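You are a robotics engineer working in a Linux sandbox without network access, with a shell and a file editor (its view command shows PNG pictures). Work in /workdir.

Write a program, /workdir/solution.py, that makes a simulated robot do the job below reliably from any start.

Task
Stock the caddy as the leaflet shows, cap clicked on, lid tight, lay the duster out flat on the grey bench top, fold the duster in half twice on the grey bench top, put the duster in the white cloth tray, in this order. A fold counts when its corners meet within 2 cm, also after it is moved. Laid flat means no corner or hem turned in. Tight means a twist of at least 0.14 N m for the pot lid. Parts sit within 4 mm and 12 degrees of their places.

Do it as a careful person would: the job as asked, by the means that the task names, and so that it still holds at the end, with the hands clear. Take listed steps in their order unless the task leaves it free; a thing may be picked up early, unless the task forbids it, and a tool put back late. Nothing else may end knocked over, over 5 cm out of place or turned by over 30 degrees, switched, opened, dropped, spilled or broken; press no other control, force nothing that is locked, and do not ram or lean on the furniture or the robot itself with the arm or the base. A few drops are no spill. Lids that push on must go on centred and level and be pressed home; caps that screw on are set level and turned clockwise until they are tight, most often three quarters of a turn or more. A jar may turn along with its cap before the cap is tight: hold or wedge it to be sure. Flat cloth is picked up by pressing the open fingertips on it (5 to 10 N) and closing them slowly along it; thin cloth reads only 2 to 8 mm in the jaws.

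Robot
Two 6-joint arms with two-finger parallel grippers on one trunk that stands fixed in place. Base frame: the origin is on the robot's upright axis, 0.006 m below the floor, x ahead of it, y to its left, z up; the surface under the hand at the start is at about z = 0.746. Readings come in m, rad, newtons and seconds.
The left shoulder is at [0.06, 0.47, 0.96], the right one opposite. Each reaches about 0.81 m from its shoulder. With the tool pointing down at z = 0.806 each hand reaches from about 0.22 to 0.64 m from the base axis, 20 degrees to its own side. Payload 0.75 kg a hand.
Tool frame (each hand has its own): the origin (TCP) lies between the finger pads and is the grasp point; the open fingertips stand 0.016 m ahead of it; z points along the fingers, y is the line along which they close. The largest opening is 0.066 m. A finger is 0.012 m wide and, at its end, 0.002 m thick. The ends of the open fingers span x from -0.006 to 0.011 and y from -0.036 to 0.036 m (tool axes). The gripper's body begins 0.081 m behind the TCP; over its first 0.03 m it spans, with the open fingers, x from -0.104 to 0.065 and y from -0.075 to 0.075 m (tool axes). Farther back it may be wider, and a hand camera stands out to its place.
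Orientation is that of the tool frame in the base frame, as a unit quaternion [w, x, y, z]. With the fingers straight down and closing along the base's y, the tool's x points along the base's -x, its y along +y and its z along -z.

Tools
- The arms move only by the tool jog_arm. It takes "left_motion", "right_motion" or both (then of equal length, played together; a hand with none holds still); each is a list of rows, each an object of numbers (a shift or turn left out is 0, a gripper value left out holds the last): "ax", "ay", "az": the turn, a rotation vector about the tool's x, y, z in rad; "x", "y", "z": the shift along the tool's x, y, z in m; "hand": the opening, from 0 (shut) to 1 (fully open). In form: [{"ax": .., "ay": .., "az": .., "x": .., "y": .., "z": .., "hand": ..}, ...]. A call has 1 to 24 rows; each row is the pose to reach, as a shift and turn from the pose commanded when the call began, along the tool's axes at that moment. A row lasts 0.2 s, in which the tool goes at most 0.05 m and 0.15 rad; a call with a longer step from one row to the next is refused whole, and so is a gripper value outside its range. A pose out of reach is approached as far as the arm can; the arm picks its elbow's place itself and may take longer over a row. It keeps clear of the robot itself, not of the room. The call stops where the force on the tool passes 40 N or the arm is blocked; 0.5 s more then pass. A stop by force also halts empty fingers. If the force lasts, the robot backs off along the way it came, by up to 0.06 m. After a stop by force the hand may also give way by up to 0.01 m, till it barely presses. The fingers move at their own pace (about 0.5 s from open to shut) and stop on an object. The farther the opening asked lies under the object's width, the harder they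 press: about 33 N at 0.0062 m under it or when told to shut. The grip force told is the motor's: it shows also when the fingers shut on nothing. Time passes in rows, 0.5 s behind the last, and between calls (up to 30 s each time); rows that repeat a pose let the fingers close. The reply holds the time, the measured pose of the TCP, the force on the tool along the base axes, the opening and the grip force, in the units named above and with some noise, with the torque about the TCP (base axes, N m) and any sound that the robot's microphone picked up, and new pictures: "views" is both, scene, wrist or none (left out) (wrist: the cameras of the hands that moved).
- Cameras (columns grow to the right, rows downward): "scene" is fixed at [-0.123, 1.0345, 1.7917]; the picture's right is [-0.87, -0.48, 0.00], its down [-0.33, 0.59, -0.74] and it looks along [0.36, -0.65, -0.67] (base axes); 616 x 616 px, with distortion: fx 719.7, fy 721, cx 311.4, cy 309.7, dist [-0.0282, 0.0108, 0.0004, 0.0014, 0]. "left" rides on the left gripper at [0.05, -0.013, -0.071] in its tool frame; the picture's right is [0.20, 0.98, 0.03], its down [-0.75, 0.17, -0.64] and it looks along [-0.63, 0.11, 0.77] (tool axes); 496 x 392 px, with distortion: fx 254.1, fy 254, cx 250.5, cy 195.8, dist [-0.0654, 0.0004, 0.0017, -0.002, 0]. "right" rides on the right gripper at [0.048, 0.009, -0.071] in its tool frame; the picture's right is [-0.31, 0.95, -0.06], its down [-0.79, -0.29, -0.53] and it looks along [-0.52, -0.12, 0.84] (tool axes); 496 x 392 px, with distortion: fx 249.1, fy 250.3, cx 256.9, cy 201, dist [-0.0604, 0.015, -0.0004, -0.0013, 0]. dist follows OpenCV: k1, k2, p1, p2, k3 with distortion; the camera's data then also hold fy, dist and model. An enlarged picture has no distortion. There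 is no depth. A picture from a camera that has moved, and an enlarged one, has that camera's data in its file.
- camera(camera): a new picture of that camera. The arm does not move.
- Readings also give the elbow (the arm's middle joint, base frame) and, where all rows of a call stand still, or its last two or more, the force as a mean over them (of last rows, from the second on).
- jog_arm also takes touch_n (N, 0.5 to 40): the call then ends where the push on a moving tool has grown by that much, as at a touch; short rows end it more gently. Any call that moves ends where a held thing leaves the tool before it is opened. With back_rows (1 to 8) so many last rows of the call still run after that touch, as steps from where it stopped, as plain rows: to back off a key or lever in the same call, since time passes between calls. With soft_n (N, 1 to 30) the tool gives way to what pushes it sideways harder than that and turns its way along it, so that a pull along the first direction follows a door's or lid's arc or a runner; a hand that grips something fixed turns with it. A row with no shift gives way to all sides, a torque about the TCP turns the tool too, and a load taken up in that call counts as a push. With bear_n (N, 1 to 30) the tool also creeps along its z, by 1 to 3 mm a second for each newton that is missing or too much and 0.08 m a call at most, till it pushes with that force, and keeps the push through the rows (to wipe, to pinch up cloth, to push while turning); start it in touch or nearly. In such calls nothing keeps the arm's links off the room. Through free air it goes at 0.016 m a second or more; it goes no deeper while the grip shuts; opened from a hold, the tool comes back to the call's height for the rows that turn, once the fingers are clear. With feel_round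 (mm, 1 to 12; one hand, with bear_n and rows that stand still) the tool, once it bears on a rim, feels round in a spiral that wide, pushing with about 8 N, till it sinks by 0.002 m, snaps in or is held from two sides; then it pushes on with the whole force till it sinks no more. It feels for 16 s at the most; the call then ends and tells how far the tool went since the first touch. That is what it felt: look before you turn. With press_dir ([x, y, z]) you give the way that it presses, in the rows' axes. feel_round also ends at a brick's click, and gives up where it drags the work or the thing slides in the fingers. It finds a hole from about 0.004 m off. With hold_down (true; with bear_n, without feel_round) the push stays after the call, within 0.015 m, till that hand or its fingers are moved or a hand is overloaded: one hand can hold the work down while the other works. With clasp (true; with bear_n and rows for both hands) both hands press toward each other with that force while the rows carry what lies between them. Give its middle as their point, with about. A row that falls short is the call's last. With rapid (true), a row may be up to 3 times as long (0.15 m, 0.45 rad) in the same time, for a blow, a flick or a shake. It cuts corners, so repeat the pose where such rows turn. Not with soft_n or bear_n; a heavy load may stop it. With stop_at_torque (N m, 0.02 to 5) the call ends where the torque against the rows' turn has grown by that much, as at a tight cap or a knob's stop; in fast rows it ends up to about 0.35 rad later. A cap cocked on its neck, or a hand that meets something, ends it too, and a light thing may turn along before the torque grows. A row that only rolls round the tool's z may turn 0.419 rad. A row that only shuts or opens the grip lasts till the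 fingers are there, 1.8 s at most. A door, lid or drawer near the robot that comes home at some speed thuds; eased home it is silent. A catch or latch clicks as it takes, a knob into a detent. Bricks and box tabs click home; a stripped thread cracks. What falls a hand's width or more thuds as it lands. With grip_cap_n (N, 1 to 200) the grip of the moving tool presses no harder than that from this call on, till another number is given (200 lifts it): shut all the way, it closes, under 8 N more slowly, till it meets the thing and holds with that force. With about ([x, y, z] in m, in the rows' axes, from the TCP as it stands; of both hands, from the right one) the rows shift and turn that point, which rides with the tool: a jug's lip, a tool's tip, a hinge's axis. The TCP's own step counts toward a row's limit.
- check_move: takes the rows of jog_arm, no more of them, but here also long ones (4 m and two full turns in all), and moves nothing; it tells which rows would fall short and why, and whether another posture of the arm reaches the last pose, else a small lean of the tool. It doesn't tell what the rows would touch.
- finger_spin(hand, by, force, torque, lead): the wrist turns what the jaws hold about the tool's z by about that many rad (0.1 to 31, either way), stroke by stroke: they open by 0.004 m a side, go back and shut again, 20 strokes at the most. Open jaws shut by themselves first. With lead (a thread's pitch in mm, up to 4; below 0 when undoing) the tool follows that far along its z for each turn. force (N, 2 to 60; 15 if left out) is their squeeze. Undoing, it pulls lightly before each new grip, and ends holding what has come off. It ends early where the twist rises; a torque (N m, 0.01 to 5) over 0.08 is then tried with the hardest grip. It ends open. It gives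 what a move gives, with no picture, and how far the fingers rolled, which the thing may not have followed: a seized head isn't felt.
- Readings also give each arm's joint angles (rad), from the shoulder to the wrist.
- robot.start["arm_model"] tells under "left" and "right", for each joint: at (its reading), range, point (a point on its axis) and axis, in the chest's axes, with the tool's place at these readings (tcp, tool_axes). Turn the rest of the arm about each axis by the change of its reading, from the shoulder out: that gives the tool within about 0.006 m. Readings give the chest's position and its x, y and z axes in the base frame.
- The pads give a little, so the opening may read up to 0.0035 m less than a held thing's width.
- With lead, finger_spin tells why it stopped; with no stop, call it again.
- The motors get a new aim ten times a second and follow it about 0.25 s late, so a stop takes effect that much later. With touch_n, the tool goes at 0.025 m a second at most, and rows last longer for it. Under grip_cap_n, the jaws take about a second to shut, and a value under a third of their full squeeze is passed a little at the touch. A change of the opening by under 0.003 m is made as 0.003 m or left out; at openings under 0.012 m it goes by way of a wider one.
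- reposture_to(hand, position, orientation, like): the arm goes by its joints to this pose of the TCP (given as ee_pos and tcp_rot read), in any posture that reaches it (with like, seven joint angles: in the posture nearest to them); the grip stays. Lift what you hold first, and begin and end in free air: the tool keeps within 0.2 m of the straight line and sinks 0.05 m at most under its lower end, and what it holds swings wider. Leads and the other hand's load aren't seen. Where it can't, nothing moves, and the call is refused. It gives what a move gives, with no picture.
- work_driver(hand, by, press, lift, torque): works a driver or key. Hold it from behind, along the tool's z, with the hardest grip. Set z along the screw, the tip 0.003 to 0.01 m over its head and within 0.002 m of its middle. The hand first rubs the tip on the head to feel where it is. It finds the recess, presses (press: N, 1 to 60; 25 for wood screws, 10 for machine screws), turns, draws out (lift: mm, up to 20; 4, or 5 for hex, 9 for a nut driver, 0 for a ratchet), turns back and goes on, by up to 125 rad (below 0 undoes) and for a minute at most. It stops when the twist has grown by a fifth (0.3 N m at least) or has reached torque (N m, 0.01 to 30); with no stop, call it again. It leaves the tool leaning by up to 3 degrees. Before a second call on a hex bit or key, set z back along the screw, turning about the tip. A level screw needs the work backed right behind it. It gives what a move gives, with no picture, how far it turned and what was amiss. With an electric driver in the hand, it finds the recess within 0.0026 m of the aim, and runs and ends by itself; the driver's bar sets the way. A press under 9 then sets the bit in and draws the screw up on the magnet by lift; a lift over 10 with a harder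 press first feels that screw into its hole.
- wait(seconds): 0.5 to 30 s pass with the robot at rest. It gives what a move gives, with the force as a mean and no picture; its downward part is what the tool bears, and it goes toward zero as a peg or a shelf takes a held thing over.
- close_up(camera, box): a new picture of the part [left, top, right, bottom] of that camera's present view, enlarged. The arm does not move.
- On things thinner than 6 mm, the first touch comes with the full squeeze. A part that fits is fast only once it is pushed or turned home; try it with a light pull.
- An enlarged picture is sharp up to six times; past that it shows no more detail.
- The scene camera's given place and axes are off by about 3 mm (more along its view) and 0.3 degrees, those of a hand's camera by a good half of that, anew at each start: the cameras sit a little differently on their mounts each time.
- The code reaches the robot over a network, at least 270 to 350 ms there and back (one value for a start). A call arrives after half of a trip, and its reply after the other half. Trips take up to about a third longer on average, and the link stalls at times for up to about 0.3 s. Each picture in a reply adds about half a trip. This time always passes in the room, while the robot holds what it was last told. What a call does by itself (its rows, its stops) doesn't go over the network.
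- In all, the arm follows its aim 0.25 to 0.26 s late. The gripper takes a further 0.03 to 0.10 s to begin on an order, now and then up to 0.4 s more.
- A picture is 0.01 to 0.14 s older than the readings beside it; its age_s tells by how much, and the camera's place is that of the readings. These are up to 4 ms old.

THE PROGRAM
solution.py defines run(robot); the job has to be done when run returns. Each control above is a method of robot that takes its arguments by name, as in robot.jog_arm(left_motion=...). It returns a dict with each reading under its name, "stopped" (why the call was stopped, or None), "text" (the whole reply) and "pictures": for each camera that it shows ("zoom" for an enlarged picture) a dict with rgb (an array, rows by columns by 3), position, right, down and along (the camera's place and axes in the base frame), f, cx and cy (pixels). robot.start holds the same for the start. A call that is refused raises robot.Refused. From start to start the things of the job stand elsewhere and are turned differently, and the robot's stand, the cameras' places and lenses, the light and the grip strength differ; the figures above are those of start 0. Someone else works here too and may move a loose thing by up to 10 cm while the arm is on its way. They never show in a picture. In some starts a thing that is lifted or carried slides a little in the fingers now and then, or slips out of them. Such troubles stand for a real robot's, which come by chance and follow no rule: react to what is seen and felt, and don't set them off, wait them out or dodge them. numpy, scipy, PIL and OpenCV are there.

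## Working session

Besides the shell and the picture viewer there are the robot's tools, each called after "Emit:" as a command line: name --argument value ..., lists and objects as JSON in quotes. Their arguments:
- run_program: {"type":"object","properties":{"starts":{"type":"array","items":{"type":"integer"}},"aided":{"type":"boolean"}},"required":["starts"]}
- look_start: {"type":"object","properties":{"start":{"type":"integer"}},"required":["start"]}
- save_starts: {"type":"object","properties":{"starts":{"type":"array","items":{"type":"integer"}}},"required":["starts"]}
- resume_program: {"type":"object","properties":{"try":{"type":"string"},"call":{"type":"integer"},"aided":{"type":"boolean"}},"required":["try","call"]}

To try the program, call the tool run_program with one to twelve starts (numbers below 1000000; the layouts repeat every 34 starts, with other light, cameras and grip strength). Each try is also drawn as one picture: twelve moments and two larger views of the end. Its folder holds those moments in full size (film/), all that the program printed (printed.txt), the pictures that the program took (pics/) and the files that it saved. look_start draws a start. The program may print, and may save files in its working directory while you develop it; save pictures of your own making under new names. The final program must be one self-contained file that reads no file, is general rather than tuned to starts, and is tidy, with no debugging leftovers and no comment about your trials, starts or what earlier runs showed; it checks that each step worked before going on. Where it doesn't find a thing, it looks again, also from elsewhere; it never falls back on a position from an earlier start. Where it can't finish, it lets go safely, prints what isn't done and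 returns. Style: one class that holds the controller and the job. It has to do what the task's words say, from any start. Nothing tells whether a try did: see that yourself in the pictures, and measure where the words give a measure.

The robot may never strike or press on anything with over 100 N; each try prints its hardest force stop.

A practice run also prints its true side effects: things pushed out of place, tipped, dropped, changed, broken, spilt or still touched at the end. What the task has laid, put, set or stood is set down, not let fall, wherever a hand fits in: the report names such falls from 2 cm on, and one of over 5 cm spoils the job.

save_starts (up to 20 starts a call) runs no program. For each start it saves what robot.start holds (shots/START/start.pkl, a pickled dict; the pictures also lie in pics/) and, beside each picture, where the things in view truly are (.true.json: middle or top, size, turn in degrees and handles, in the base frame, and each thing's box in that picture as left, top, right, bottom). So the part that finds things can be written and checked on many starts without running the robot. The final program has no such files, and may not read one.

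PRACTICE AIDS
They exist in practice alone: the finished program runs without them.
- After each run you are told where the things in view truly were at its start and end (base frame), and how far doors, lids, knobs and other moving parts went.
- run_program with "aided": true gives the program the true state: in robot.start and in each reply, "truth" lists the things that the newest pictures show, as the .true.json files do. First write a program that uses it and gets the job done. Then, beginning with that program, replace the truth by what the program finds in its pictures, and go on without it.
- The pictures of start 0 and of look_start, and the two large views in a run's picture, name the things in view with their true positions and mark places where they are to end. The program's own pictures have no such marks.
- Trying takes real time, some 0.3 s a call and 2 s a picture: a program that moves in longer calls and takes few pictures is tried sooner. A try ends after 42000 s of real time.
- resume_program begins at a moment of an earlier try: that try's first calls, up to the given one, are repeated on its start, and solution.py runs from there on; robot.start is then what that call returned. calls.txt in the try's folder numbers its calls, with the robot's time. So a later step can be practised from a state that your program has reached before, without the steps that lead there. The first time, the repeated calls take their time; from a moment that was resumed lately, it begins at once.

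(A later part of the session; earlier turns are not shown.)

```bash
cd /workdir && sed -n 420,805p src/70_cloth.py
```

```text
        midway = {hand: pose(between(lifted[hand], aloft[hand], 0.6)[:3, :3], (lifted[hand] + aloft[hand])[:3, 3] / 2) for hand in HANDS}
        apart = (midway["right"] - midway["left"])[:3, 3]
        midway = self.raised(midway, 0.06, {hand: SENSE[hand] * unit(apart) for hand in HANDS}, (span - length(apart)) / 2)
        try:
            self.sweep([lifted, midway, aloft], 0.025)
        except RuntimeError:
            if self.tips("left")[2, 3] < midway["left"][2, 3]:
                self.sweep([lifted, self.raised(stances, 0.01)])
            raise
        while span < widest and self.span() > reached + 0.008:
            self.check_hold(HANDS)
            span, reached = min(span + 0.015, widest), self.span()
            self.sweep([self.hem_poses(line, span, 0.16, 0.36, 1, -0.15)])
            self.note('   span', span, self.span(), self.force('left'), self.force('right'))  #D
        self.snap('hanging', self.site[:3, 3], (0.2, 0.4, 0.38))  #D
        self.check_hold(HANDS)
        return self.span()

    def fling(self, line, span, depth, back, way, swing_path=SWING):
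        """Swing the hanging duster, so that its lower hem lands so far back from a line with its edge pointing on that way."""
        rows = [self.hem_poses(line, span, back + way * lead, depth + rise, 1, -0.15) for lead, rise in swing_path]
        self.sweep(rows[:1], 0.02)
        self.follow(self.joint_rows(rows[1:]), touching=True, rapid=True)
        self.snap('flung', self.site[:3, 3], (0.36, 0.4, 0.1))  #D

    def lay_hem(self, line, span, stops):
        """Bring the held hem by way of some stops down to a line, its corners trailing outward, and stroke them out."""
        self.sweep([*(self.hem_poses(line, span, *stop) for stop in [*stops, (0.002, 0.028, 0.1, 0.25)]),
                    self.hem_poses(line, span - 0.02, 0.005, 0.01, 0, 0.15), self.hem_poses(line, span, 0.0, 0.004, 0)], 0.012)
        self.snap('down', line[:3, 3], (0.3, span + 0.1, 0.02))  #D
        ends, side = self.hem_poses(line, span, 0.0, 0.0, 0), self.hem[2]
        ways = {hand: unit(side * line[:3, 0] - SENSE[hand] * line[:3, 1]) for hand in HANDS}
        self.stroke(ends, np.r_[0, np.linspace(0, 0.042, 7), 0.042], 3.0, ways)
        self.sweep([self.raised(ends, 0.07, ways, 0.021)], touching=False)

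    def shed_duster(self):
        """Part the hands, and lay down what they still hold of the duster, drawing it toward the site's near corners."""
        if self.hand_gap({}) < 0.02:
            way = unit(flat(np.subtract(*(carry(self.tool(hand), -0.1 * UP) for hand in HANDS))))
            self.sweep([{hand: shifted(self.tips(hand), 0.01 * UP - 0.025 * SENSE[hand] * way) for hand in HANDS}])
        holds = {hand: self.tips(hand) for hand in HANDS if self.holds_cloth(hand)}
        if any(tips[2, 3] > self.level + 0.07 for tips in holds.values()):
            stops = [{hand: pose(swing(tips[:3, 2], -UP) @ tips[:3, :3], self.site_corner(hand, side, 0.085) + way)
                      for hand, tips in holds.items()} for side, way in ((1, 0.25 * UP), (-1, 0.015 * UP - 0.04 * EX))]
            for hand in set(HANDS) - set(holds):
                self.go({hand: self.resting_posture(hand, away_from=carry(self.site, box_corners((0.3, 0.3, 0.3))))}, {})
            self.sweep(stops, 0.025)

    def spread(self, rim):
        """Hang the duster by a hem and draw it over the site; a heap with no hem is pulled wider."""
        grips = self.reach_hem(rim, DUSTER_SIZE[:2]) if self.hangs or self.pulls > 1 else self.pull_out(rim)
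        if not grips:
            return
        self.folds, self.hangs, self.pulls = 0, self.hangs + 1, 0
        span = self.hang(rim, *grips)
        depth = DUSTER_SIZE[int(span < 0.26)]
        line = self.hem_line(grips[2], depth)
        self.note('LAY', depth, self.hangs % 2 == 0)  #D
        self.fling(line, span, depth, depth - 0.024, 1, SWING if self.hangs % 2 else WHIP)
        self.lay_hem(line, span, LAYING)

    def straighten_strip(self, rim):
        """Hang the once folded duster by a long side and lay it down again."""
        grips = self.reach_hem(rim, DUSTER_SIZE[1:2])
        if grips:
            before, (stances, _, side) = self.place["duster"], grips
            line = self.hem_line(side)
            self.lay_hem(line, self.hang(rim, *grips), LAYING)
            turned = about_z(bearing(line[:, 1]) - bearing((stances["left"] - stances["right"])[:, 3]))
            self.place["duster"] = pose(turned @ before[:3, :3], carry(line, -side * DUSTER_SIZE[0] / 4 * EX))
            self.pulls += 1

    # ------------------------------------------------------------ folding

    @staticmethod
    def lies_square(rim, folds):
        """Whether a rim is that of the duster with so many folds, with no corner or side dented."""
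        box, (least, most, dent) = rim_box(rim), FOLDED[folds]
        sides = length(np.roll(box, -1, 0) - box).reshape(2, 2)
        return ((least < sides) & (sides < most)).all() and length(even_ring(box)[:, None] - rim).min(1).max() < dent

    @staticmethod
    def frame_of(rim, way):
        """The middle of an oblong rim, with x along the sides that are nearest to a way."""
        box = rim_box(rim)
        sides = np.roll(box, -1, 0) - box
        along = max(unit(sides - np.roll(sides, 2, 0)), key=lambda side: side @ way)
        return pose(about_z(bearing(along)), box.mean(0))

    def track(self, line, side, width, doubt):
        """Where the end of the duster that lies along a frame's y axis has got to; None if its corners are not as they should be."""
        views, found = [self.look("scene", carry(line, box_corners((0.24, width + 0.14, 0)))), *map(self.look, HANDS)], []
        for end in (1, -1):
            def pattern(x, y):
                out, far = np.maximum(side * x, end * y), np.maximum(np.abs(x), np.abs(y))
                return -np.clip(out / 0.001, -1, 1) * (np.abs(out) < 0.009) * (far < 0.045)

            grid = level_grid(carry(line, [0, end * width / 2, 0.002]), doubt + 0.05, 0.001)
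            allowed = length(grid - grid.mean((0, 1))) < doubt
            found.append(match_pattern(self.cloth_chart(views, grid), grid, pattern, 0.05,
                                       bearing(line[:, 0]) + np.arange(-3, 4) * 0.07, allowed)[0])
        left, right = (frame[:3, 3] - 0.002 * UP for _, frame in found)
        self.note('cloth track', [round(float(f[0]), 2) for f in found], left[:2] * 1000, right[:2] * 1000, length(left - right), self.own())  #D
        if min(score for score, _ in found) < 0.7 or abs(length(left - right) - width) > 0.016:
            return None
        return pose(about_z(bearing(left - right) - np.pi / 2), (left + right) / 2)

    def fold_lengthwise(self, rim):
        """Hang the duster by a long hem, lay the other half down the other way up, and the held half back over it."""
        grips = self.reach_hem(rim, DUSTER_SIZE[1:2])
        if not grips:
            return
        span, side = self.hang(rim, *grips), grips[2]
        for _ in range(3):
            self.fling(self.hem_line(side), span, DUSTER_SIZE[0], 0.015, -1)
            self.sweep([self.hem_poses(self.hem_line(side), span, 0.22, 0.09, 1, -0.12)], 0.016)
            self.check_hold(HANDS)
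            guess = self.hem_line(side) @ pose(np.eye(3), -0.055 * side * EX)
            line = self.track(guess, side, DUSTER_SIZE[1], 0.06)
            if line is not None:
                break
        else:
            line = guess
        for stops in ([(0.16, 0.11, 1), (0.1, 0.11, 0.7), (0.05, 0.09, 0.4, 0.1)], [(0.012, 0.06, 0.3, 0.18)]):
            self.sweep([self.hem_poses(line, span, *stop) for stop in stops], 0.016)
            found = self.track(line, side, DUSTER_SIZE[1], 0.04)
            line = line if found is None else found
        self.lay_hem(line @ pose(np.eye(3), 0.011 * side * EX), span, [])
        self.place["duster"] = line @ pose(about_z(-side * np.pi / 2), -side * DUSTER_SIZE[0] / 4 * EX)
        self.folds, self.pulls = 1, 0

    @staticmethod
    def side_holds(corners, angle, out=0.0, height=0.0):
        """The poses of fingertips that hold a strip from the side, near its corners, as its end turns over by an angle."""
        holds, half = {}, DUSTER_SIZE[1] / 2
        rise = 0.002 + height + 0.004 * angle + 0.125 * np.sin(angle) + 0.033 * np.sin(angle) ** 4
        for hand, corner in corners.items():
            inward, upward = SENSE[hand] * EY, SENSE[hand] * UP
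            along = unit(inward - 0.25 * EX)
            rotation = (about_y(min(angle, 0.9 * np.pi)) @ turn(0.77 * np.cos(angle) * np.cross(UP, inward))
                        @ np.column_stack([np.cross(upward, along), upward, along]))
            holds[hand] = corner @ pose(rotation, (half - (half - END_INSET) * np.cos(angle)) * EX
                                        + (SIDE_DEPTH[hand] - out) * inward + rise * UP)
        return holds

    def arch_stance(self, corner):
        """How the right hand stands over a strip's end, beside its left corner and leaning away from it; or None."""
        for _, (tips,) in self.stances("right", carry(corner, [0.028, -0.027, 0]), corner[:3, 0]):
            if carry(inverse(corner) @ tips, hand_points(0.02) - TIPS)[:, 1].max() < -0.013:
                return tips
        return None

    def folding_place(self):
        """Where on the site the once folded duster leaves both hands most room to turn its end over."""
        size, options = np.array([DUSTER_SIZE[1], DUSTER_SIZE[0] / 2, 0]), []
        for x, y, yaw in itertools.product(np.arange(0.405, 0.52, 0.015), np.arange(-7, 8) * 0.025, np.arange(-3, 4) * 0.15):
            frame = pose(about_z(yaw), [x, y, self.level])
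            corners = {hand: frame @ pose(np.eye(3), size * [-0.5, -0.5 * SENSE[hand], 0]) for hand in HANDS}
            postures = [(hand, self.posture(hand, tips @ pose(np.eye(3), -TIPS))) for angle in np.linspace(0, np.pi, 7)
                        for hand, tips in self.side_holds(corners, angle, *np.cos(angle) ** 8 * np.array([0.035, 0.005])).items()]
            rim = carry(frame, even_ring(box_corners(size)[:4], 0.034))
            room = min(self.bench_margin(rim).min() + 0.012,
                       *(distance_to(name, place, rim).min() for name, place in self.place.items() if name != "duster"))
            spare = min(joint_room(q) for _, q in postures)
            if room > 0.006 and spare > -0.05:
                gap = min(self.clearance(hand, q, 0.03, ("duster", "bench")) for hand, q in postures)
                options.append((20 * min(gap, 0.03) + 5 * min(room, 0.025) + 2 * min(spare, 0.1)
                                - length(frame[:3, 3] - self.site[:3, 3]) - 0.2 * abs(yaw), gap, frame, corners["left"]))
        for _, gap, frame, corner in sorted(options, key=lambda option: -option[0]):
            if gap > 0.004 and self.arch_stance(corner) is not None:
                self.note('folding place', gap, frame[:2, 3], bearing(frame[:, 0]))  #D
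                return frame
        raise RuntimeError("there is no room for the second fold")

    def swivel(self, rim, frame, goal):
        """Slide and turn the folded duster with both hands, so that a frame on it comes as far toward a goal as they allow."""
        for part, apart in itertools.product((1.0, 0.6, 0.3), (0.11, 0.09)):
            end = pose(between(frame, goal, part)[:3, :3], goal[:3, 3])
            moves, way = [between(frame, end, half) @ inverse(frame) for half in (0.5, 1.0)], np.sign(frame[1, 0] + goal[1, 0]) * EX
            pair = self.pair_up({hand: self.stances(hand, carry(frame, -apart * SENSE[hand] * way), ANY_WAY, moves) for hand in HANDS})
            if pair:
                self.note('SWIVEL', part, apart)  #D
                self.take_aim(pair[1], rim)
                self.place["duster"] = end
                return self.rub(pair[1], frame, end, 0.03, 3.0)
        raise RuntimeError("the duster is out of reach")

    def take_sides(self, corners):
        """Take a strip's end from both sides: the open side through an arch that the other hand pushes up."""
        def opened(hand, out, ahead, height=0.0):
            tips = self.side_holds({hand: corners[hand]}, 0.0, out, height)[hand]
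            return {hand: shifted(tips, ahead * corners[hand][:3, 0] + widths[0] / 2 * upper[hand])}

        holds, widths = self.side_holds(corners, 0.0), np.r_[np.linspace(0.027, 0, 6), 0]
        upper = {hand: SENSE[hand] * tips[:3, 1] for hand, tips in holds.items()}
        stance = self.arch_stance(corners["left"])
        if stance is None:
            raise RuntimeError("the duster's corners are out of reach")
        along, left = corners["left"][:3, :2].T
        arch = {"right": pose(turn(-0.04 * left) @ stance[:3, :3], stance[:3, 3] + 0.002 * UP)}
        self.hover_over(self.raised(arch, 0.05), OPENING, True)
        self.touch_down(self.raised(arch, 0.002), OPENING)
        self.stroke(arch, np.r_[OPENING, OPENING, np.linspace(OPENING, 0.037, 5), 0.037], 3.0)
        ahead = (self.tips("right") - holds["left"])[:3, 3] @ along
        self.sweep([opened("left", 0.038, ahead, 0.008)], 0.015, {"left": widths[0]}, False)
        self.sweep([opened("left", 0.03, ahead), opened("left", 0.012, ahead)], 0.006)
        self.peek('left', ahead)  #D
        self.stroke(arch, np.linspace(0.037, OPENING, 4), 1.0)
        self.sweep([self.raised(arch, height, {"right": left}, -far) for height, far in ((0.03, 0.025), (0.06, 0.12))], touching=False)
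        self.peek('left')  #D
        self.sweep([opened("left", 0.006, 0.035), opened("left", 0.0, 0.0)], 0.007)
        self.peek('left')  #D
        self.stroke({"left": holds["left"]}, widths, 0.0, upper)
        self.peek('left')  #D
        self.check_hold(["left"])
        self.hover_over(opened("right", 0.04, 0.05, 0.02), widths[0], True)
        for deeper in (0.0, 0.006, 0.012):
            self.sweep([opened("right", 0.035, 0.035, 0.005)], 0.012, {"right": widths[0]})
            self.press(self.sweep_rows([opened("right", 0.03, 0.045), opened("right", 0.02, 0.05), opened("right", -deeper, 0.0)], 0.008),
                       widths[0], 2.0 + 200 * deeper)
            self.stroke(self.side_holds({"right": corners["right"]}, 0.0, -deeper), widths, 0.0, upper)
            self.peek('right', deeper)  #D
            if self.holds_cloth("right"):
                break
        self.check_hold(HANDS)

    def overhang(self, hand, corner):
        """How far a strip's end stands out beyond the fingers that hold it near a corner."""
        ahead = np.arange(-0.045, 0.012, 0.001)
        grid = carry(corner, ahead[:, None, None] * EX + np.outer(np.arange(0.008, 0.03, 0.002), SENSE[hand] * EY) + 0.005 * UP)
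        covered = np.median(self.cloth_chart([self.look(hand)], grid), 1) > 0.3
        return carry(inverse(corner), self.tips(hand)[:3, 3])[0] - (ahead[covered.argmax()] if covered.any() else -0.01)

    def fold_across(self, rim):
        """Turn the once folded duster to lie end on, its open side to the left, and then its near end over onto the far one."""
        frame, goal = self.frame_of(rim, self.place["duster"][:3, 0]), self.folding_place()
        if np.abs(six_of(inverse(goal) @ frame) / [1, 1, 0.12, 0.02, 0.02, 1]).max() > 1:
            return self.swivel(rim, frame, goal)
        self.mark('turned')  #D
        box = rim_box(rim)
        corners = {hand: pose(frame[:3, :3], box[(box @ frame[:3, :3] @ [1, SENSE[hand], 0]).argmin()]) for hand in HANDS}
        holds, angles = self.side_holds(corners, 0.0), np.linspace(0, np.pi, 13)
        corners = {hand: tips @ inverse(holds[hand]) @ corners[hand] for hand, tips in self.take_aim(holds, rim).items()}
        self.take_sides(corners)
        ends = {hand: self.overhang(hand, corners[hand]) for hand in HANDS}
        self.note('ends', ends, self.own(), self.tips('left')[:3, 3] * 1000)  #D
        self.sweep([self.side_holds(corners, angle) for angle in angles[1:7]], 0.014)
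        if not all(map(self.holds_cloth, HANDS)):
            self.sweep([self.side_holds(corners, angle, 0.0, 0.004) for angle in angles[5::-1]], 0.014)
            return self.sweep([self.side_holds(corners, 0.0, 0.05, 0.04)], 0.012, dict.fromkeys(HANDS, 0.02))
        end = frame @ pose(np.eye(3), np.abs(carry(inverse(frame), box)[:, 0]).mean() * EX)
        found = self.track(end, 1, DUSTER_SIZE[0] / 2, 0.04)
        move = (shifted(end, -0.01 * end[:3, 0]) if found is None else found) @ pose(np.eye(3), [-0.002, 0.006, 0]) @ inverse(end)
        corners = {hand: move @ corners[hand] @ pose(np.eye(3), (END_INSET - ends[hand]) * EX) for hand in HANDS}
        self.place["duster"], self.folds = move @ frame @ pose(about_z(np.pi), DUSTER_SIZE[1] / 4 * EX), 2
        self.sweep([self.side_holds(corners, angle, 0.0, 0.014 * np.cos(angle) ** 4) for angle in angles[7:]], 0.014)
        for hand, height in (("right", 0.014), ("left", 0.004)):
            self.peek(hand)  #D
            stops = [self.side_holds({hand: corners[hand]}, np.pi, out, height + 0.8 * out) for out in (0.0, 0.03, 0.07)]
            self.sweep(stops[:1], 0.008)
            self.stroke(stops[0], np.array([0.0, 0.014, 0.02, 0.02]), 0.0, {hand: -SENSE[hand] * stops[0][hand][:3, 1]})
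            self.sweep(stops[1:], 0.012, touching=False)

    def fold_duster(self):
        """Lay the duster out flat and fold it twice; each look at it tells what is to be done next."""
        for _ in range(30):
            rim = self.see_duster()
            self.mark('seen')  #D
            if self.folds == 2 and self.lies_square(rim, 2):
                return
            if self.folds and self.lies_square(rim, 1):
                self.fold_across(rim)
            elif self.folds == 1 and self.pulls < 3 and ring_area(rim) < 0.56 * DUSTER_AREA:
                self.straighten_strip(rim)
            elif self.lies_square(rim, 0):
                self.fold_lengthwise(rim)
            else:
                self.spread(rim)
        raise RuntimeError("the duster is not folded")

    # ------------------------------------------------------------ putting away

    def find_tray(self):
        """Take the tray's place and turn from above."""
        if "tray" not in self.place:
            self.locate("tray")
        guess = self.place["tray"]
        hand, outline = self.nearer_hand(guess[:3, 3]), outline_of("tray")
        views = [self.look("scene", self.extent("tray", margin=0.1))]
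        if self.hover(hand, guess[:3, 3], 0.42):
            views.append(self.look(hand))
        centres = level_grid(guess[:3, 3], 0.11, 0.008).reshape(-1, 3)
        guesses = [frame @ pose(about_z(yaw), 0) for view in views for yaw in (0, np.pi / 2)
                   for _, frame in likely_poses(view, outline, centres, np.arange(0, np.pi, 0.08), 0.006)[:1]]
        score, frame = max((polish(views, outline, guess, [0, 0, 0.05, 0.008, 0.008, 0], 0 * UP) for guess in guesses),
                           key=lambda entry: entry[0])
        self.note('tray', score, self.miss('tray', frame), np.degrees(bearing(frame[:, 0])))  #D
        for view in views: self.draw(view, outline, frame, 'tray')  #D
        self.place["tray"] = frame

    def shove(self, rim, hand, goal):
        """Slide and turn the folded duster with one hand, as far toward a pose as the arm allows."""
        frame = self.frame_of(rim, self.place["duster"][:3, 0])
        step = six_of(inverse(frame) @ goal)
        for part in (1.0, 0.6, 0.3, 0.0):
            goal = frame @ nudge(step * [0, 0, part, 1, 1, 0])
            moves = [between(frame, goal, part) @ inverse(frame) for part in (0.5, 1.0)]
            for _, path in self.stances(hand, frame[:3, 3], ANY_WAY, moves):
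                stances = {hand: path[0]}
                self.take_aim(stances, rim)
                self.place["duster"] = goal
                return self.rub(stances, frame, goal, 0.06, 3.0)
        raise RuntimeError("the duster is out of reach")

    def towpath(self, nose, via):
        """The poses of the folded duster's nose as it is towed by way of a place into the middle of the tray."""
        middle = self.place["tray"][:3, 3]
        way = unit(middle - via)
        for _ in range(3):
            stops = np.array([nose[:3, 3], carry(nose, 0.04 * EX), via, middle + 0.07 * way + 0.008 * np.cross(UP, way)])
            gone = np.r_[0, np.cumsum(length(np.diff(stops, axis=0)))]
            spots = np.transpose([np.interp(np.linspace(0, gone[-1], 40), gone, column) for column in stops.T])
            poses = [nose]
            for spot in spots[1:]:
                way = unit(spot - carry(poses[-1], -0.09 * EX))
                poses.append(pose(about_z(bearing(way)), spot))
        return poses

    def tow_duster(self, rim, hand):
        """Take the folded duster by its last crease and draw it over the rim into the tray."""
        tray, frame = self.place["tray"], self.frame_of(rim, self.place["duster"][:3, 0])
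        nose = frame @ pose(np.eye(3), (DUSTER_SIZE[1] / 4 - 0.036) * EX)
        vias = tray[:3, 3] + np.vstack([far * heading(np.arange(48) * np.pi / 24) for far in (0.06, 0.1, 0.15, 0.2)])
        paths = [self.towpath(nose, via) for via in vias
                 if length(flat(via - SHOULDER[hand])) < 0.72 and unit(tray[:3, 3] - via) @ unit(via - nose[:3, 3]) > -0.2]
        heights = 0.008 + 0.04 * ramp(np.arange(40), -1, 4) * ramp(np.arange(40), 39, 34)
        for path in sorted(paths, key=lambda path: abs(path[-1][:3, 0] @ tray[:3, 1]) + 30 * length(path[20][:3, 3] - path[19][:3, 3])):
            moves = [shifted(stop, height * UP) @ inverse(nose) for stop, height in zip(path, heights)]
            options = self.stances(hand, nose[:3, 3], nose[:3, 0], [shifted(move, 0.005 * UP) for move in moves[3::4]])
            if options:
                break
        else:
            raise RuntimeError("the tray is out of reach")
        self.note('tow', path[-1][:3, 0] @ tray[:3, 1], [p[:2, 3] for p in path[::13]], 'lean', np.arccos(-options[0][1][0][2, 2]))  #D
        tips = shifted(self.take_aim({hand: options[0][1][0]}, rim)[hand], 0.005 * UP)
        self.pinch({hand: pose(turn(0.1 * nose[:3, 1]) @ tips[:3, :3], tips[:3, 3])}, 0.056, 3.0, {hand: 0.5 * nose[:3, 0]})
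        self.snap('gripped', frame[:3, 3], (0.3, 0.2, 0.04))  #D
        self.place["duster"] = pose(path[-1][:3, :3], tray[:3, 3])
        self.sweep([{hand: move @ tips} for move in moves], 0.016)
        self.play({hand: [self.aim[hand]] * 3}, {hand: 0.04})
        self.sweep([self.raised({hand: self.tips(hand)}, 0.08)], touching=False)

    def see_in_tray(self, hand):
        """The duster's rim as a hand's camera sees it from above, if its middle is in the tray."""
        middle = self.place["tray"][:3, 3] + TRAY_FLOOR * UP
        if not self.hover(hand, middle, 0.36):
            raise RuntimeError("the tray is out of reach")
        view, grid = self.look(hand), level_grid(middle + 0.008 * UP, 0.24, 0.0015)
        self.place["tray"] = polish([view], outline_of("tray"), self.place["tray"], [0, 0, 0.03, 0.004, 0.004, 0], 0 * UP)[1]
        rim = rim_of(np.maximum(self.cloth_chart([view], grid), 0), grid - 0.008 * UP)
        if rim is not None: self.cloth_note([view], rim)  #D
        return rim if rim is not None and length(rim.mean(0) - middle) < 0.08 else None

    def put_away(self):
        """Turn the folded duster's last crease toward the tray, tow it in and slide it clear of the walls."""
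        self.find_tray()
        hand, tray = self.nearer_hand(self.place["tray"][:3, 3]), self.place["tray"]
        start = carry(self.site, [-0.01, -0.06 * SENSE[hand], 0])
        entry = min(carry(tray, [0.12 * EX, -0.12 * EX]), key=lambda end: length(end - start))
        start = pose(about_z(bearing(entry - start)), start)
        for attempt in range(8):
            rim = self.see_in_tray(hand) if length(self.place["duster"][:3, 3] - tray[:3, 3]) < 0.1 else None
            if rim is not None:
                tray = self.place["tray"]
                self.note('in tray', outside_box(*carry(inverse(tray), rim).T[:2], TRAY_SIZE).max())  #D
                if outside_box(*carry(inverse(tray), rim).T[:2], TRAY_SIZE).max() < (0.0 if self.mishaps or attempt > 4 else -0.006):
                    return
                self.shove(rim, hand, tray @ pose(about_z(np.pi * (tray[:3, 0] @ self.place["duster"][:3, 0] < 0)), 0))
                continue
            rim = self.see_duster()
            miss = six_of(inverse(start) @ self.frame_of(rim, self.place["duster"][:3, 0]))
            if abs(miss[2]) < 0.3 and length(miss[3:]) < 0.04:
                self.tow_duster(rim, hand)
            else:
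                self.shove(rim, hand, start)
        raise RuntimeError("the duster is not in the tray")
```

```bash
cd /workdir && cat src/30_control.py src/35_plan.py src/90_job.py
```

```text
class Job:
    """The controller of both arms and the job that they do."""

    def __init__(self, robot):
        self.robot = robot
        self.now = dict(robot.start)
        pictures = robot.start["pictures"]
        self.wide = dict(pictures)
        self.grey = {kind: np.full(3, 155.0) for kind in itertools.product(pictures, (False, True))}
        self.scene_frame = camera_pose(pictures["scene"])
        self.q = {hand: self.read_joints(hand) for hand in HANDS}
        self.aim = {hand: self.q[hand] - GRAVITY_LAG for hand in HANDS}
        self.going = {hand: np.zeros(6) for hand in HANDS}
        self.sag = {hand: GRAVITY_LAG for hand in HANDS}
        self.stand = {hand: np.eye(4) for hand in HANDS}
        self.zero = {hand: np.zeros(6) for hand in HANDS}
        self.mount = {hand: inverse(self.tool(hand)) @ camera_pose(pictures[hand]) for hand in HANDS}
        self.told_mount = dict(self.mount)
        self.level = BENCH_HEIGHT
        self.bench = None
        self.place = {}
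        self.seated = []
        self.held = {hand: None for hand in HANDS}
        self.lost = {}
        self.mishaps = 0
        self.clicked = False
        self.lid_turn = 0.0
        self.stocker = "left"
        self.caddy_home = None
        self.site = None
        self.hem = None
        self.folds = 0
        self.hangs = 0
        self.pulls = 0
        self.random = np.random.default_rng(0)

    # ------------------------------------------------------------ readings

    def call(self, control, **arguments):
        reply = getattr(self.robot, control)(**arguments)
        self.now.update(reply)
        self.clicked |= any("heard" in line and ("snap" in line or "click" in line) for line in reply["text"].splitlines())
        for hand in HANDS:
            if hand + "_ee_pos" in reply:
                self.q[hand] = self.read_joints(hand)
        return reply

    def read_joints(self, hand):
        """The joint readings, sharpened by the tool's position, which is told more finely."""
        q = np.array(self.now[hand + "_joint angles"])[JOINTS]
        rates = joint_rates(hand, q)[3:]
        miss = np.array(self.now[hand + "_ee_pos"]) - forward(hand, q)[:3, 3]
        return q + rates.T @ np.linalg.solve(rates @ rates.T + 0.1 * np.eye(3), miss)

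    @staticmethod
    def sharpen(hand, q, tool):
        """The joint readings near q that give this reading of the tool's pose."""
        weights = np.repeat([0.3, 1.0], 3)
        here = inverse(forward(hand, q))
        rates = np.array([six_of(here @ forward(hand, q + 1e-5 * step)) for step in np.eye(6)]) * weights / 1e-5
        return q + np.linalg.solve(rates @ rates.T + 1e-4 * np.eye(6), rates @ (six_of(here @ tool) * weights))

    def tool(self, hand, q=None):
        """Where the tool truly is, now or at these joint readings."""
        return self.stand[hand] @ forward(hand, (self.q[hand] if q is None else q) + self.zero[hand])

    def posture(self, hand, tool):
        """The joint readings at which the tool truly has this pose."""
        return backward(hand, inverse(self.stand[hand]) @ tool) - self.zero[hand]

    def width(self, hand):
        return self.now[hand + "_grip_width"]

    def force(self, hand):
        return np.array(self.now[hand + "_wrist_force"])

    # ------------------------------------------------------------ motion

    def lead(self, hand, path):
        """Aims that run ahead of a joint path by what gravity and friction will hold each joint back."""
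        anchor, aims = self.q[hand], []
        for q in path:
            moved = ((q - anchor) * self.going[hand] > 0) | (np.abs(q - anchor) > 0.35 * FRICTION_LAG)
            self.going[hand] = np.where(moved, np.sign(q - anchor), self.going[hand])
            anchor = np.where(moved, q, anchor)
            aims.append(q - self.sag[hand] + self.going[hand] * FRICTION_LAG)
        return np.array(aims)

    def strain(self, hand, q, force):
        """How far the aims must lie beyond a posture for the fingers to push straight down."""
        return -force * joint_rates(hand, q + self.zero[hand], PADS)[5] / STIFFNESS

    def play(self, aims, widths=None, **options):
        """Send joint aims for one or both arms as rows; gives the last reply."""
        aims = {hand: np.clip(path, JOINT_LOW - JOINT_SPARE, JOINT_HIGH + JOINT_SPARE) for hand, path in aims.items()}
        count = max(len(path) for path in aims.values())
        frames = {hand: [forward(hand, q) for q in [self.aim[hand], *path] + [path[-1]] * (count - len(path))]
                  for hand, path in aims.items()}
        rows = {hand: [] for hand in aims}
        for i in range(count):
            steps = [six_of(inverse(path[i]) @ path[i + 1]) for path in frames.values()]
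            longest = max(max(length(step[:3]) / 0.148, length(step[3:]) / 0.049) for step in steps)
            pieces = int(longest / (3 if options.get("rapid") else 1)) + 1
            for hand, path in frames.items():
                opening = (widths or {}).get(hand)
                opening = opening if opening is None else np.broadcast_to(opening, count)[i]
                rows[hand] += [(between(path[i], path[i + 1], (k + 1) / pieces), opening) for k in range(pieces)]
        origin = {hand: path[0] for hand, path in frames.items()}
        total = len(next(iter(rows.values())))
        for chunk in np.array_split(np.arange(total), -(-total // 24)):
            motions = {}
            for hand in aims:
                motions[hand + "_motion"] = [self.row(inverse(origin[hand]) @ rows[hand][i][0], rows[hand][i][1])
                                             for i in chunk]
                origin[hand] = rows[hand][chunk[-1]][0]
            reply = self.call("jog_arm", **motions, **options)
            reply["whole"] = not reply["stopped"] and "out of reach" not in reply["text"]
            if not reply["whole"]:
                break
        for hand, path in aims.items():
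            self.aim[hand] = np.array(path[-1])
            if not reply["whole"]:
                self.aim[hand], self.sag[hand], self.going[hand] = self.q[hand], GRAVITY_LAG, np.zeros(6)
        return reply

    @staticmethod
    def row(step, opening=None):
        row = dict(zip(("ax", "ay", "az", "x", "y", "z"), map(float, six_of(step))))
        if opening is not None:
            row["hand"] = float(np.clip(opening / OPENING, 0, 1))
        return row

    def follow(self, paths, widths=None, touching=False, **options):
        """Move one or both arms along joint paths; in free air, learn how far they sag."""
        if any(q[1] > JOINT_HIGH[1] + 0.1 or q[2] < JOINT_LOW[2] - 0.2 for path in paths.values() for q in path):
            raise RuntimeError("a way leads out of reach")
        reply = self.play({hand: self.lead(hand, path) for hand, path in paths.items()}, widths, **options)
        if reply["stopped"] or "meet the other arm" in reply["text"]:
            raise RuntimeError(reply["stopped"] or "the arms are in each other's way")
        if reply["whole"] and not touching:
            for hand in paths:
                sag = self.q[hand] - self.aim[hand] + self.going[hand] * FRICTION_LAG
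                self.sag[hand] = sag - 0.5 * np.clip(sag - self.sag[hand], -0.005, 0.005)
                if (np.abs(sag - GRAVITY_LAG) > 0.025 + 2 * GRAVITY_LAG).any():
                    self.note('RESYNC', hand, sag * 1000)  #D
                    self.aim[hand], self.sag[hand] = self.aim[hand] + sag - GRAVITY_LAG, GRAVITY_LAG

    @staticmethod
    def eased(rows):
        """The parts of a way that its rows reach, with a soft start and end."""
        steps = np.r_[0.5, np.ones(max(0, int(np.ceil(rows - 1.25)))), 0.55, 0.2]
        return np.cumsum(steps) / steps.sum()

    def joint_path(self, hand, start, end, step=0.045):
        frames = [forward(hand, q) for q in np.linspace(start, end, 7)]
        moves = np.array([six_of(inverse(a) @ b) for a, b in zip(frames, frames[1:])])
        rows = max(6 * length(moves[:, :3]).max() / 0.14, 6 * length(moves[:, 3:]).max() / step,
                   np.abs(end - start).max() / 0.25)
        return [start + part * (end - start) for part in self.eased(rows)]

    def straight_path(self, hand, start, end, step=0.02):
        move = six_of(inverse(start) @ end)
        rows = max(length(move[:3]) / 0.12, length(move[3:]) / step)
        return [self.posture(hand, between(start, end, part)) for part in self.eased(rows)]

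    def slide(self, hand, goal, step=0.02, width=None, touching=False):
        self.follow({hand: self.straight_path(hand, self.tool(hand), goal, step)}, {hand: width}, touching)

    def approach(self, hand, goal, gaps, way=-UP):
        """Near a pose by stages, so that the arm learns its lag without turning back."""
        for gap in gaps:
            self.slide(hand, shifted(goal, -gap * way), 0.012)
            miss = goal[:3, 3] - gap * way - self.tool(hand)[:3, 3]
            if length(miss) > 0.018 or (miss @ way > 0.005 and -self.force(hand) @ way > 8):
                raise RuntimeError("something is in the hand's way")

    def set_jaws(self, hand, width):
        return self.play({hand: [self.aim[hand]]}, {hand: width})

    def stir(self, hand, radius):
        """Swing the fingertips once round by the wrist alone."""
        tool = forward(hand, self.aim[hand])
        wrist = carry(tool, -HAND_LENGTH * UP)
        swings = radius / (HAND_LENGTH + 0.03) * heading(np.arange(10) * 0.7 + 900 * radius)
        self.play({hand: [backward(hand, hinge(turn(way), wrist) @ tool) for way in swings] + [self.aim[hand]]})

    def push(self, hand, force):
        """Push straight down for a moment."""
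        aim, strain = self.aim[hand], self.strain(hand, self.q[hand], force)
        parts = np.r_[np.linspace(0, 1, int(force / 3) + 2)[1:], 1, 1, 0.5, 0]
        self.play({hand: aim + np.outer(parts, strain)})


    # ------------------------------------------------------------ keeping clear

    def clearance(self, hand, q, width=OPENING, skip=(), load=None):
        """How near an arm and its load come to the robot's platform, the bench and the things on it."""
        tool = self.tool(hand, q)
        points = carry(tool, hand_points(width))
        told = np.vstack([points, carry(forward(hand, q), hand_points(width))])
        platform = np.maximum(told[:, 0] - PLATFORM_EDGE, told[:, 2] - PLATFORM_TOP).min()
        load = load or self.held[hand]
        if load:
            points = np.vstack([points, carry(tool @ load[1], body_points(load[0]))])
            skip = (*skip, load[0])
        forearm = self.arm_spine(hand, q)[8:14]
        girth = np.r_[np.zeros(len(points)), np.full(len(forearm), 0.04)]
        points = np.vstack([points, forearm[:, :3]])
        gaps = [distance_to(name, frame, points) for name, frame in self.place.items() if name not in skip]
        if "bench" not in skip:
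            gaps.append(points[:, 2] - self.level)
        return min((np.min(gaps, 0) - girth).min(), platform)

    def arm_gap(self, postures):
        left, right = (self.arm_spine(hand, postures[hand]) for hand in HANDS)
        return (length(left[:, None, :3] - right[:, :3]) - left[:, 3:] - right[:, 3]).min()

    def route(self, hand, goal):
        """A joint path to a posture: straight if that is clear, else by way of raised ones."""
        start = self.q[hand]
        wanted = min(0.04, 0.8 * self.clearance(hand, start), 0.8 * self.clearance(hand, goal))

        def raised(q, height, drawn):
            tool = self.tool(hand, q)
            back = unit(flat(SHOULDER[hand] - tool[:3, 3])) * drawn
            lifted = shifted(tool, max(0.0, self.level + height - tool[2, 3]) * UP + back)
            return np.clip(self.posture(hand, lifted), JOINT_LOW, JOINT_HIGH)

        detours = [[]] + [[raised(start, height, 0.0), raised((start + goal) / 2, height, drawn),
                           raised(goal, height, 0.0)] for drawn in (0.0, 0.12) for height in (0.2, 0.28, 0.36)]
        options = []
        for detour in detours:
            stops = [start, *detour, goal]
            path = [q for a, b in zip(stops, stops[1:]) if np.abs(a - b).max() > 0.003
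                    for q in self.joint_path(hand, a, b)] or [goal]
            options.append((min(self.clearance(hand, q) for q in path), path))
            if options[-1][0] >= wanted:
                break
        return max(options, key=lambda option: option[0])[1]

    def make_room(self, hand, postures, watch=None):
        """Take the other arm away if it is near these postures or hides the points to watch."""
        other = OTHER[hand]
        near = min(self.arm_gap({hand: q, other: self.q[other]}) for q in postures) < 0.04
        if near or (watch is not None and self.hidden(other, self.q[other], watch) > 0):
            spines = np.vstack([self.arm_spine(hand, q)[:, :3] for q in postures])
            self.follow({other: self.route(other, self.resting_posture(other, watch, spines))})

    def travel(self, hand, goal, width=None):
        path = self.route(hand, goal)
        self.make_room(hand, path)
        self.follow({hand: path}, {hand: width})

    def park(self, points):
        """Take both arms out of the scene camera's way to some points."""
        goals = {hand: self.resting_posture(hand, points) for hand in HANDS}
        if any(np.abs(q - self.q[hand]).max() > 0.05 for hand, q in goals.items()):
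            self.go(goals, {hand: OPENING for hand in HANDS if not self.held[hand]})

    def hand_gap(self, postures):
        """How near the hands and forearms come to each other."""
        points = hand_points(0.03)[hand_points(0.03)[:, 2] < -0.05]
        left, right = (np.vstack([carry(self.tool(hand, q), points), self.arm_spine(hand, q)[7:14, :3]])
                       for hand, q in {**self.q, **postures}.items())
        girth = np.r_[np.zeros(len(points)), np.full(7, 0.05)]
        return (length(left[:, None] - right) - girth[:, None] - girth).min()

    def go(self, goals, widths):
        """Take one or both arms to some postures; where they would meet, one waits or both swing outward."""
        routes, options = {hand: np.array([self.q[hand], *self.route(hand, q)]) for hand, q in goals.items()}, []
        wanted = min(0.03, self.hand_gap({}) - 0.002, self.hand_gap(goals) - 0.002)
        for outward, delay in itertools.product((0.0, 0.12, 0.25), (0, 4, -4, 10, -10, 24, -24)):
            paths = {}
            for hand, route in routes.items():
                swung = route - outward * np.outer(np.sin(np.linspace(0, np.pi, len(route))), np.eye(6)[0])
                clear = outward and min(self.clearance(hand, q, skip=("duster",)) for q in swung) > 0.005
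                paths[hand] = [*[route[0]] * int(SENSE[hand] * delay), *(swung if clear else route)[1:]]
            options.append((min(self.hand_gap({hand: path[:row + 1][-1] for hand, path in paths.items()})
                                for row in range(max(map(len, paths.values())))), paths))
            if options[-1][0] >= wanted:
                break
        if outward or delay: self.note('   go', outward, delay, options[0][0], options[-1][0])  #D
        self.follow(max(options, key=lambda option: option[0])[1], widths)

    def within_reach(self, hand, rotation, tips, level_jaws=False):
        """The pose with the fingertips at a place, leaned outward as far as the arm needs it."""
        tool = pose(rotation, tips - rotation @ TIPS)
        axis = np.cross(unit(flat(tips - SHOULDER[hand])), UP)
        if level_jaws:
            axis = rotation[:, 1] * np.sign(rotation[:, 1] @ axis)

        def strained(lean):
            q = self.posture(hand, hinge(turn(axis * lean), tips) @ tool)
            return q[1] > JOINT_HIGH[1] - 0.02 or q[2] < 0.68 or q[4] > 1.85

        lean = 0.0
        if strained(lean):
            for step in 0.6 * 0.5 ** np.arange(9):
                lean += step * strained(lean + step)
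        return hinge(turn(axis * lean), tips) @ tool

    # ------------------------------------------------------------ the job

    def recover(self):
        """After a mishap: note what the hands have lost, and raise them."""
        self.call("wait", seconds=1.0)
        if self.site is not None:
            self.shed_duster()
        for hand in HANDS:
            if self.held[hand] and not self.holds(hand, self.held[hand][0]):
                self.lost[self.held[hand][0]] = flat(self.load_pose(hand)[:3, 3]) + self.level * UP
                self.held[hand] = None
            if not self.held[hand]:
                self.set_jaws(hand, self.width(hand) + 0.012)
            tool = self.tool(hand)
            tips = carry(tool, TIPS)
            if tips[2] < self.level + 0.15:
                self.slide(hand, self.within_reach(hand, tool[:3, :3], flat(tips) + (self.level + 0.17) * UP))
        if "caddy" in self.lost:
            self.refind_caddy()
            del self.lost["caddy"]

    def achieve(self, step, tries):
        """Do a step, again if something goes wrong."""
        for self.mishaps in range(tries):
            try:
                if self.mishaps:
                    self.recover()
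                return step()
            except (RuntimeError, self.robot.Refused) as error:
                self.note('FAILED', getattr(step, '__name__', None) or step.args, error)  #D
                trouble = error
        raise RuntimeError(trouble)

    def prepare(self):
        """Find the things and calibrate the arms."""
        self.find_caddy()
        self.find_bench()
        self.survey(STANDING, self.bench[:3, 3], 1)
        for hand in (OTHER[self.stocker], self.stocker):
            self.travel(OTHER[hand], self.resting_posture(OTHER[hand], away_from=self.caddy_corners() + 0.2 * UP))
            if not self.calibrate(hand):
                raise RuntimeError(f"the {hand} hand's camera doesn't see the caddy")
        if self.refind_caddy() > 0.004:
            raise RuntimeError("the caddy was moved")
        missing = [name for name in STANDING if name not in self.place]
        if missing:
            self.survey(missing, self.place["caddy"][:3, 3] / 2 + self.bench[:3, 3] / 2 - 0.1 * EX, 8)

    def locate(self, name):
        """Find a thing whose place is not known."""
        near = self.lost.get(name, self.bench[:3, 3])
        if name in BARS:
            if name not in self.lost and "rest" not in self.place:
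                self.locate("rest")
            near = self.lost.pop(name, None)
            self.find_bars([bar for bar in BARS if bar not in self.seated],
                           self.place["rest"][:3, 3] if near is None else near)
        else:
            self.survey([name], near, 9 + 5 * self.mishaps)
        if name not in self.place:
            raise RuntimeError(f"the {name} was not found")

    def stock(self, name):
        hand, helper = self.stocker, OTHER[self.stocker]
        for _ in range(8):
            if name in self.seated:
                return self.check_seat(name)
            if self.held[hand]:
                self.fit_in(hand)
            elif self.held[helper]:
                (self.hand_over if name in BARS else self.put_aside)(helper)
            elif name in self.place:
                (self.fetch_bar if name in BARS else self.fetch)(name)
            else:
                self.locate(name)
        raise RuntimeError(f"the {name} is not in its place")

    def withdraw(self):
        """Set down what the hands still hold and take them clear of the work."""
        self.recover()
        for hand in HANDS:
            if self.held[hand]:
                self.put_aside(hand)
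        self.park(np.vstack([self.extent(name) for name in self.place] or [self.level * UP]))

    def steps(self):
        """The job's steps in their order: what is to be done, the method for it and its number of tries."""
        yield "find the things", self.prepare, 4
        for name in SEATS:
            yield f"put the {name} in its place", functools.partial(self.stock, name), 14
            if name == "lid":
                yield "tighten the lid", self.tighten_lid, 4
        yield "make room for the duster", self.clear_site, 4
        yield "lay out and fold the duster", self.fold_duster, 12
        yield "put the duster in the tray", self.put_away, 5
        yield "put the caddy back", self.return_caddy, 2

    def work(self):
        steps = list(self.steps())
        try:
            while steps:
                self.achieve(*steps[0][1:])
                self.mark({13: 'cal', 7: 'tight', 4: 'stocked', 3: 'site', 2: 'folded', 1: 'away', 0: 'end'}.get(len(steps) - 1, 'part'))  #D
                del steps[0]
        except Exception as error:
            self.note(traceback.format_exc())  #D
            print(f"Stopped: {error}. Not done: {'; '.join(step[0] for step in steps)}.")
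        try:
            self.achieve(self.withdraw, 3)
        except RuntimeError as error:
            print(f"The hands are not clear: {error}.")


def run(robot):
    Job(robot).work()
```

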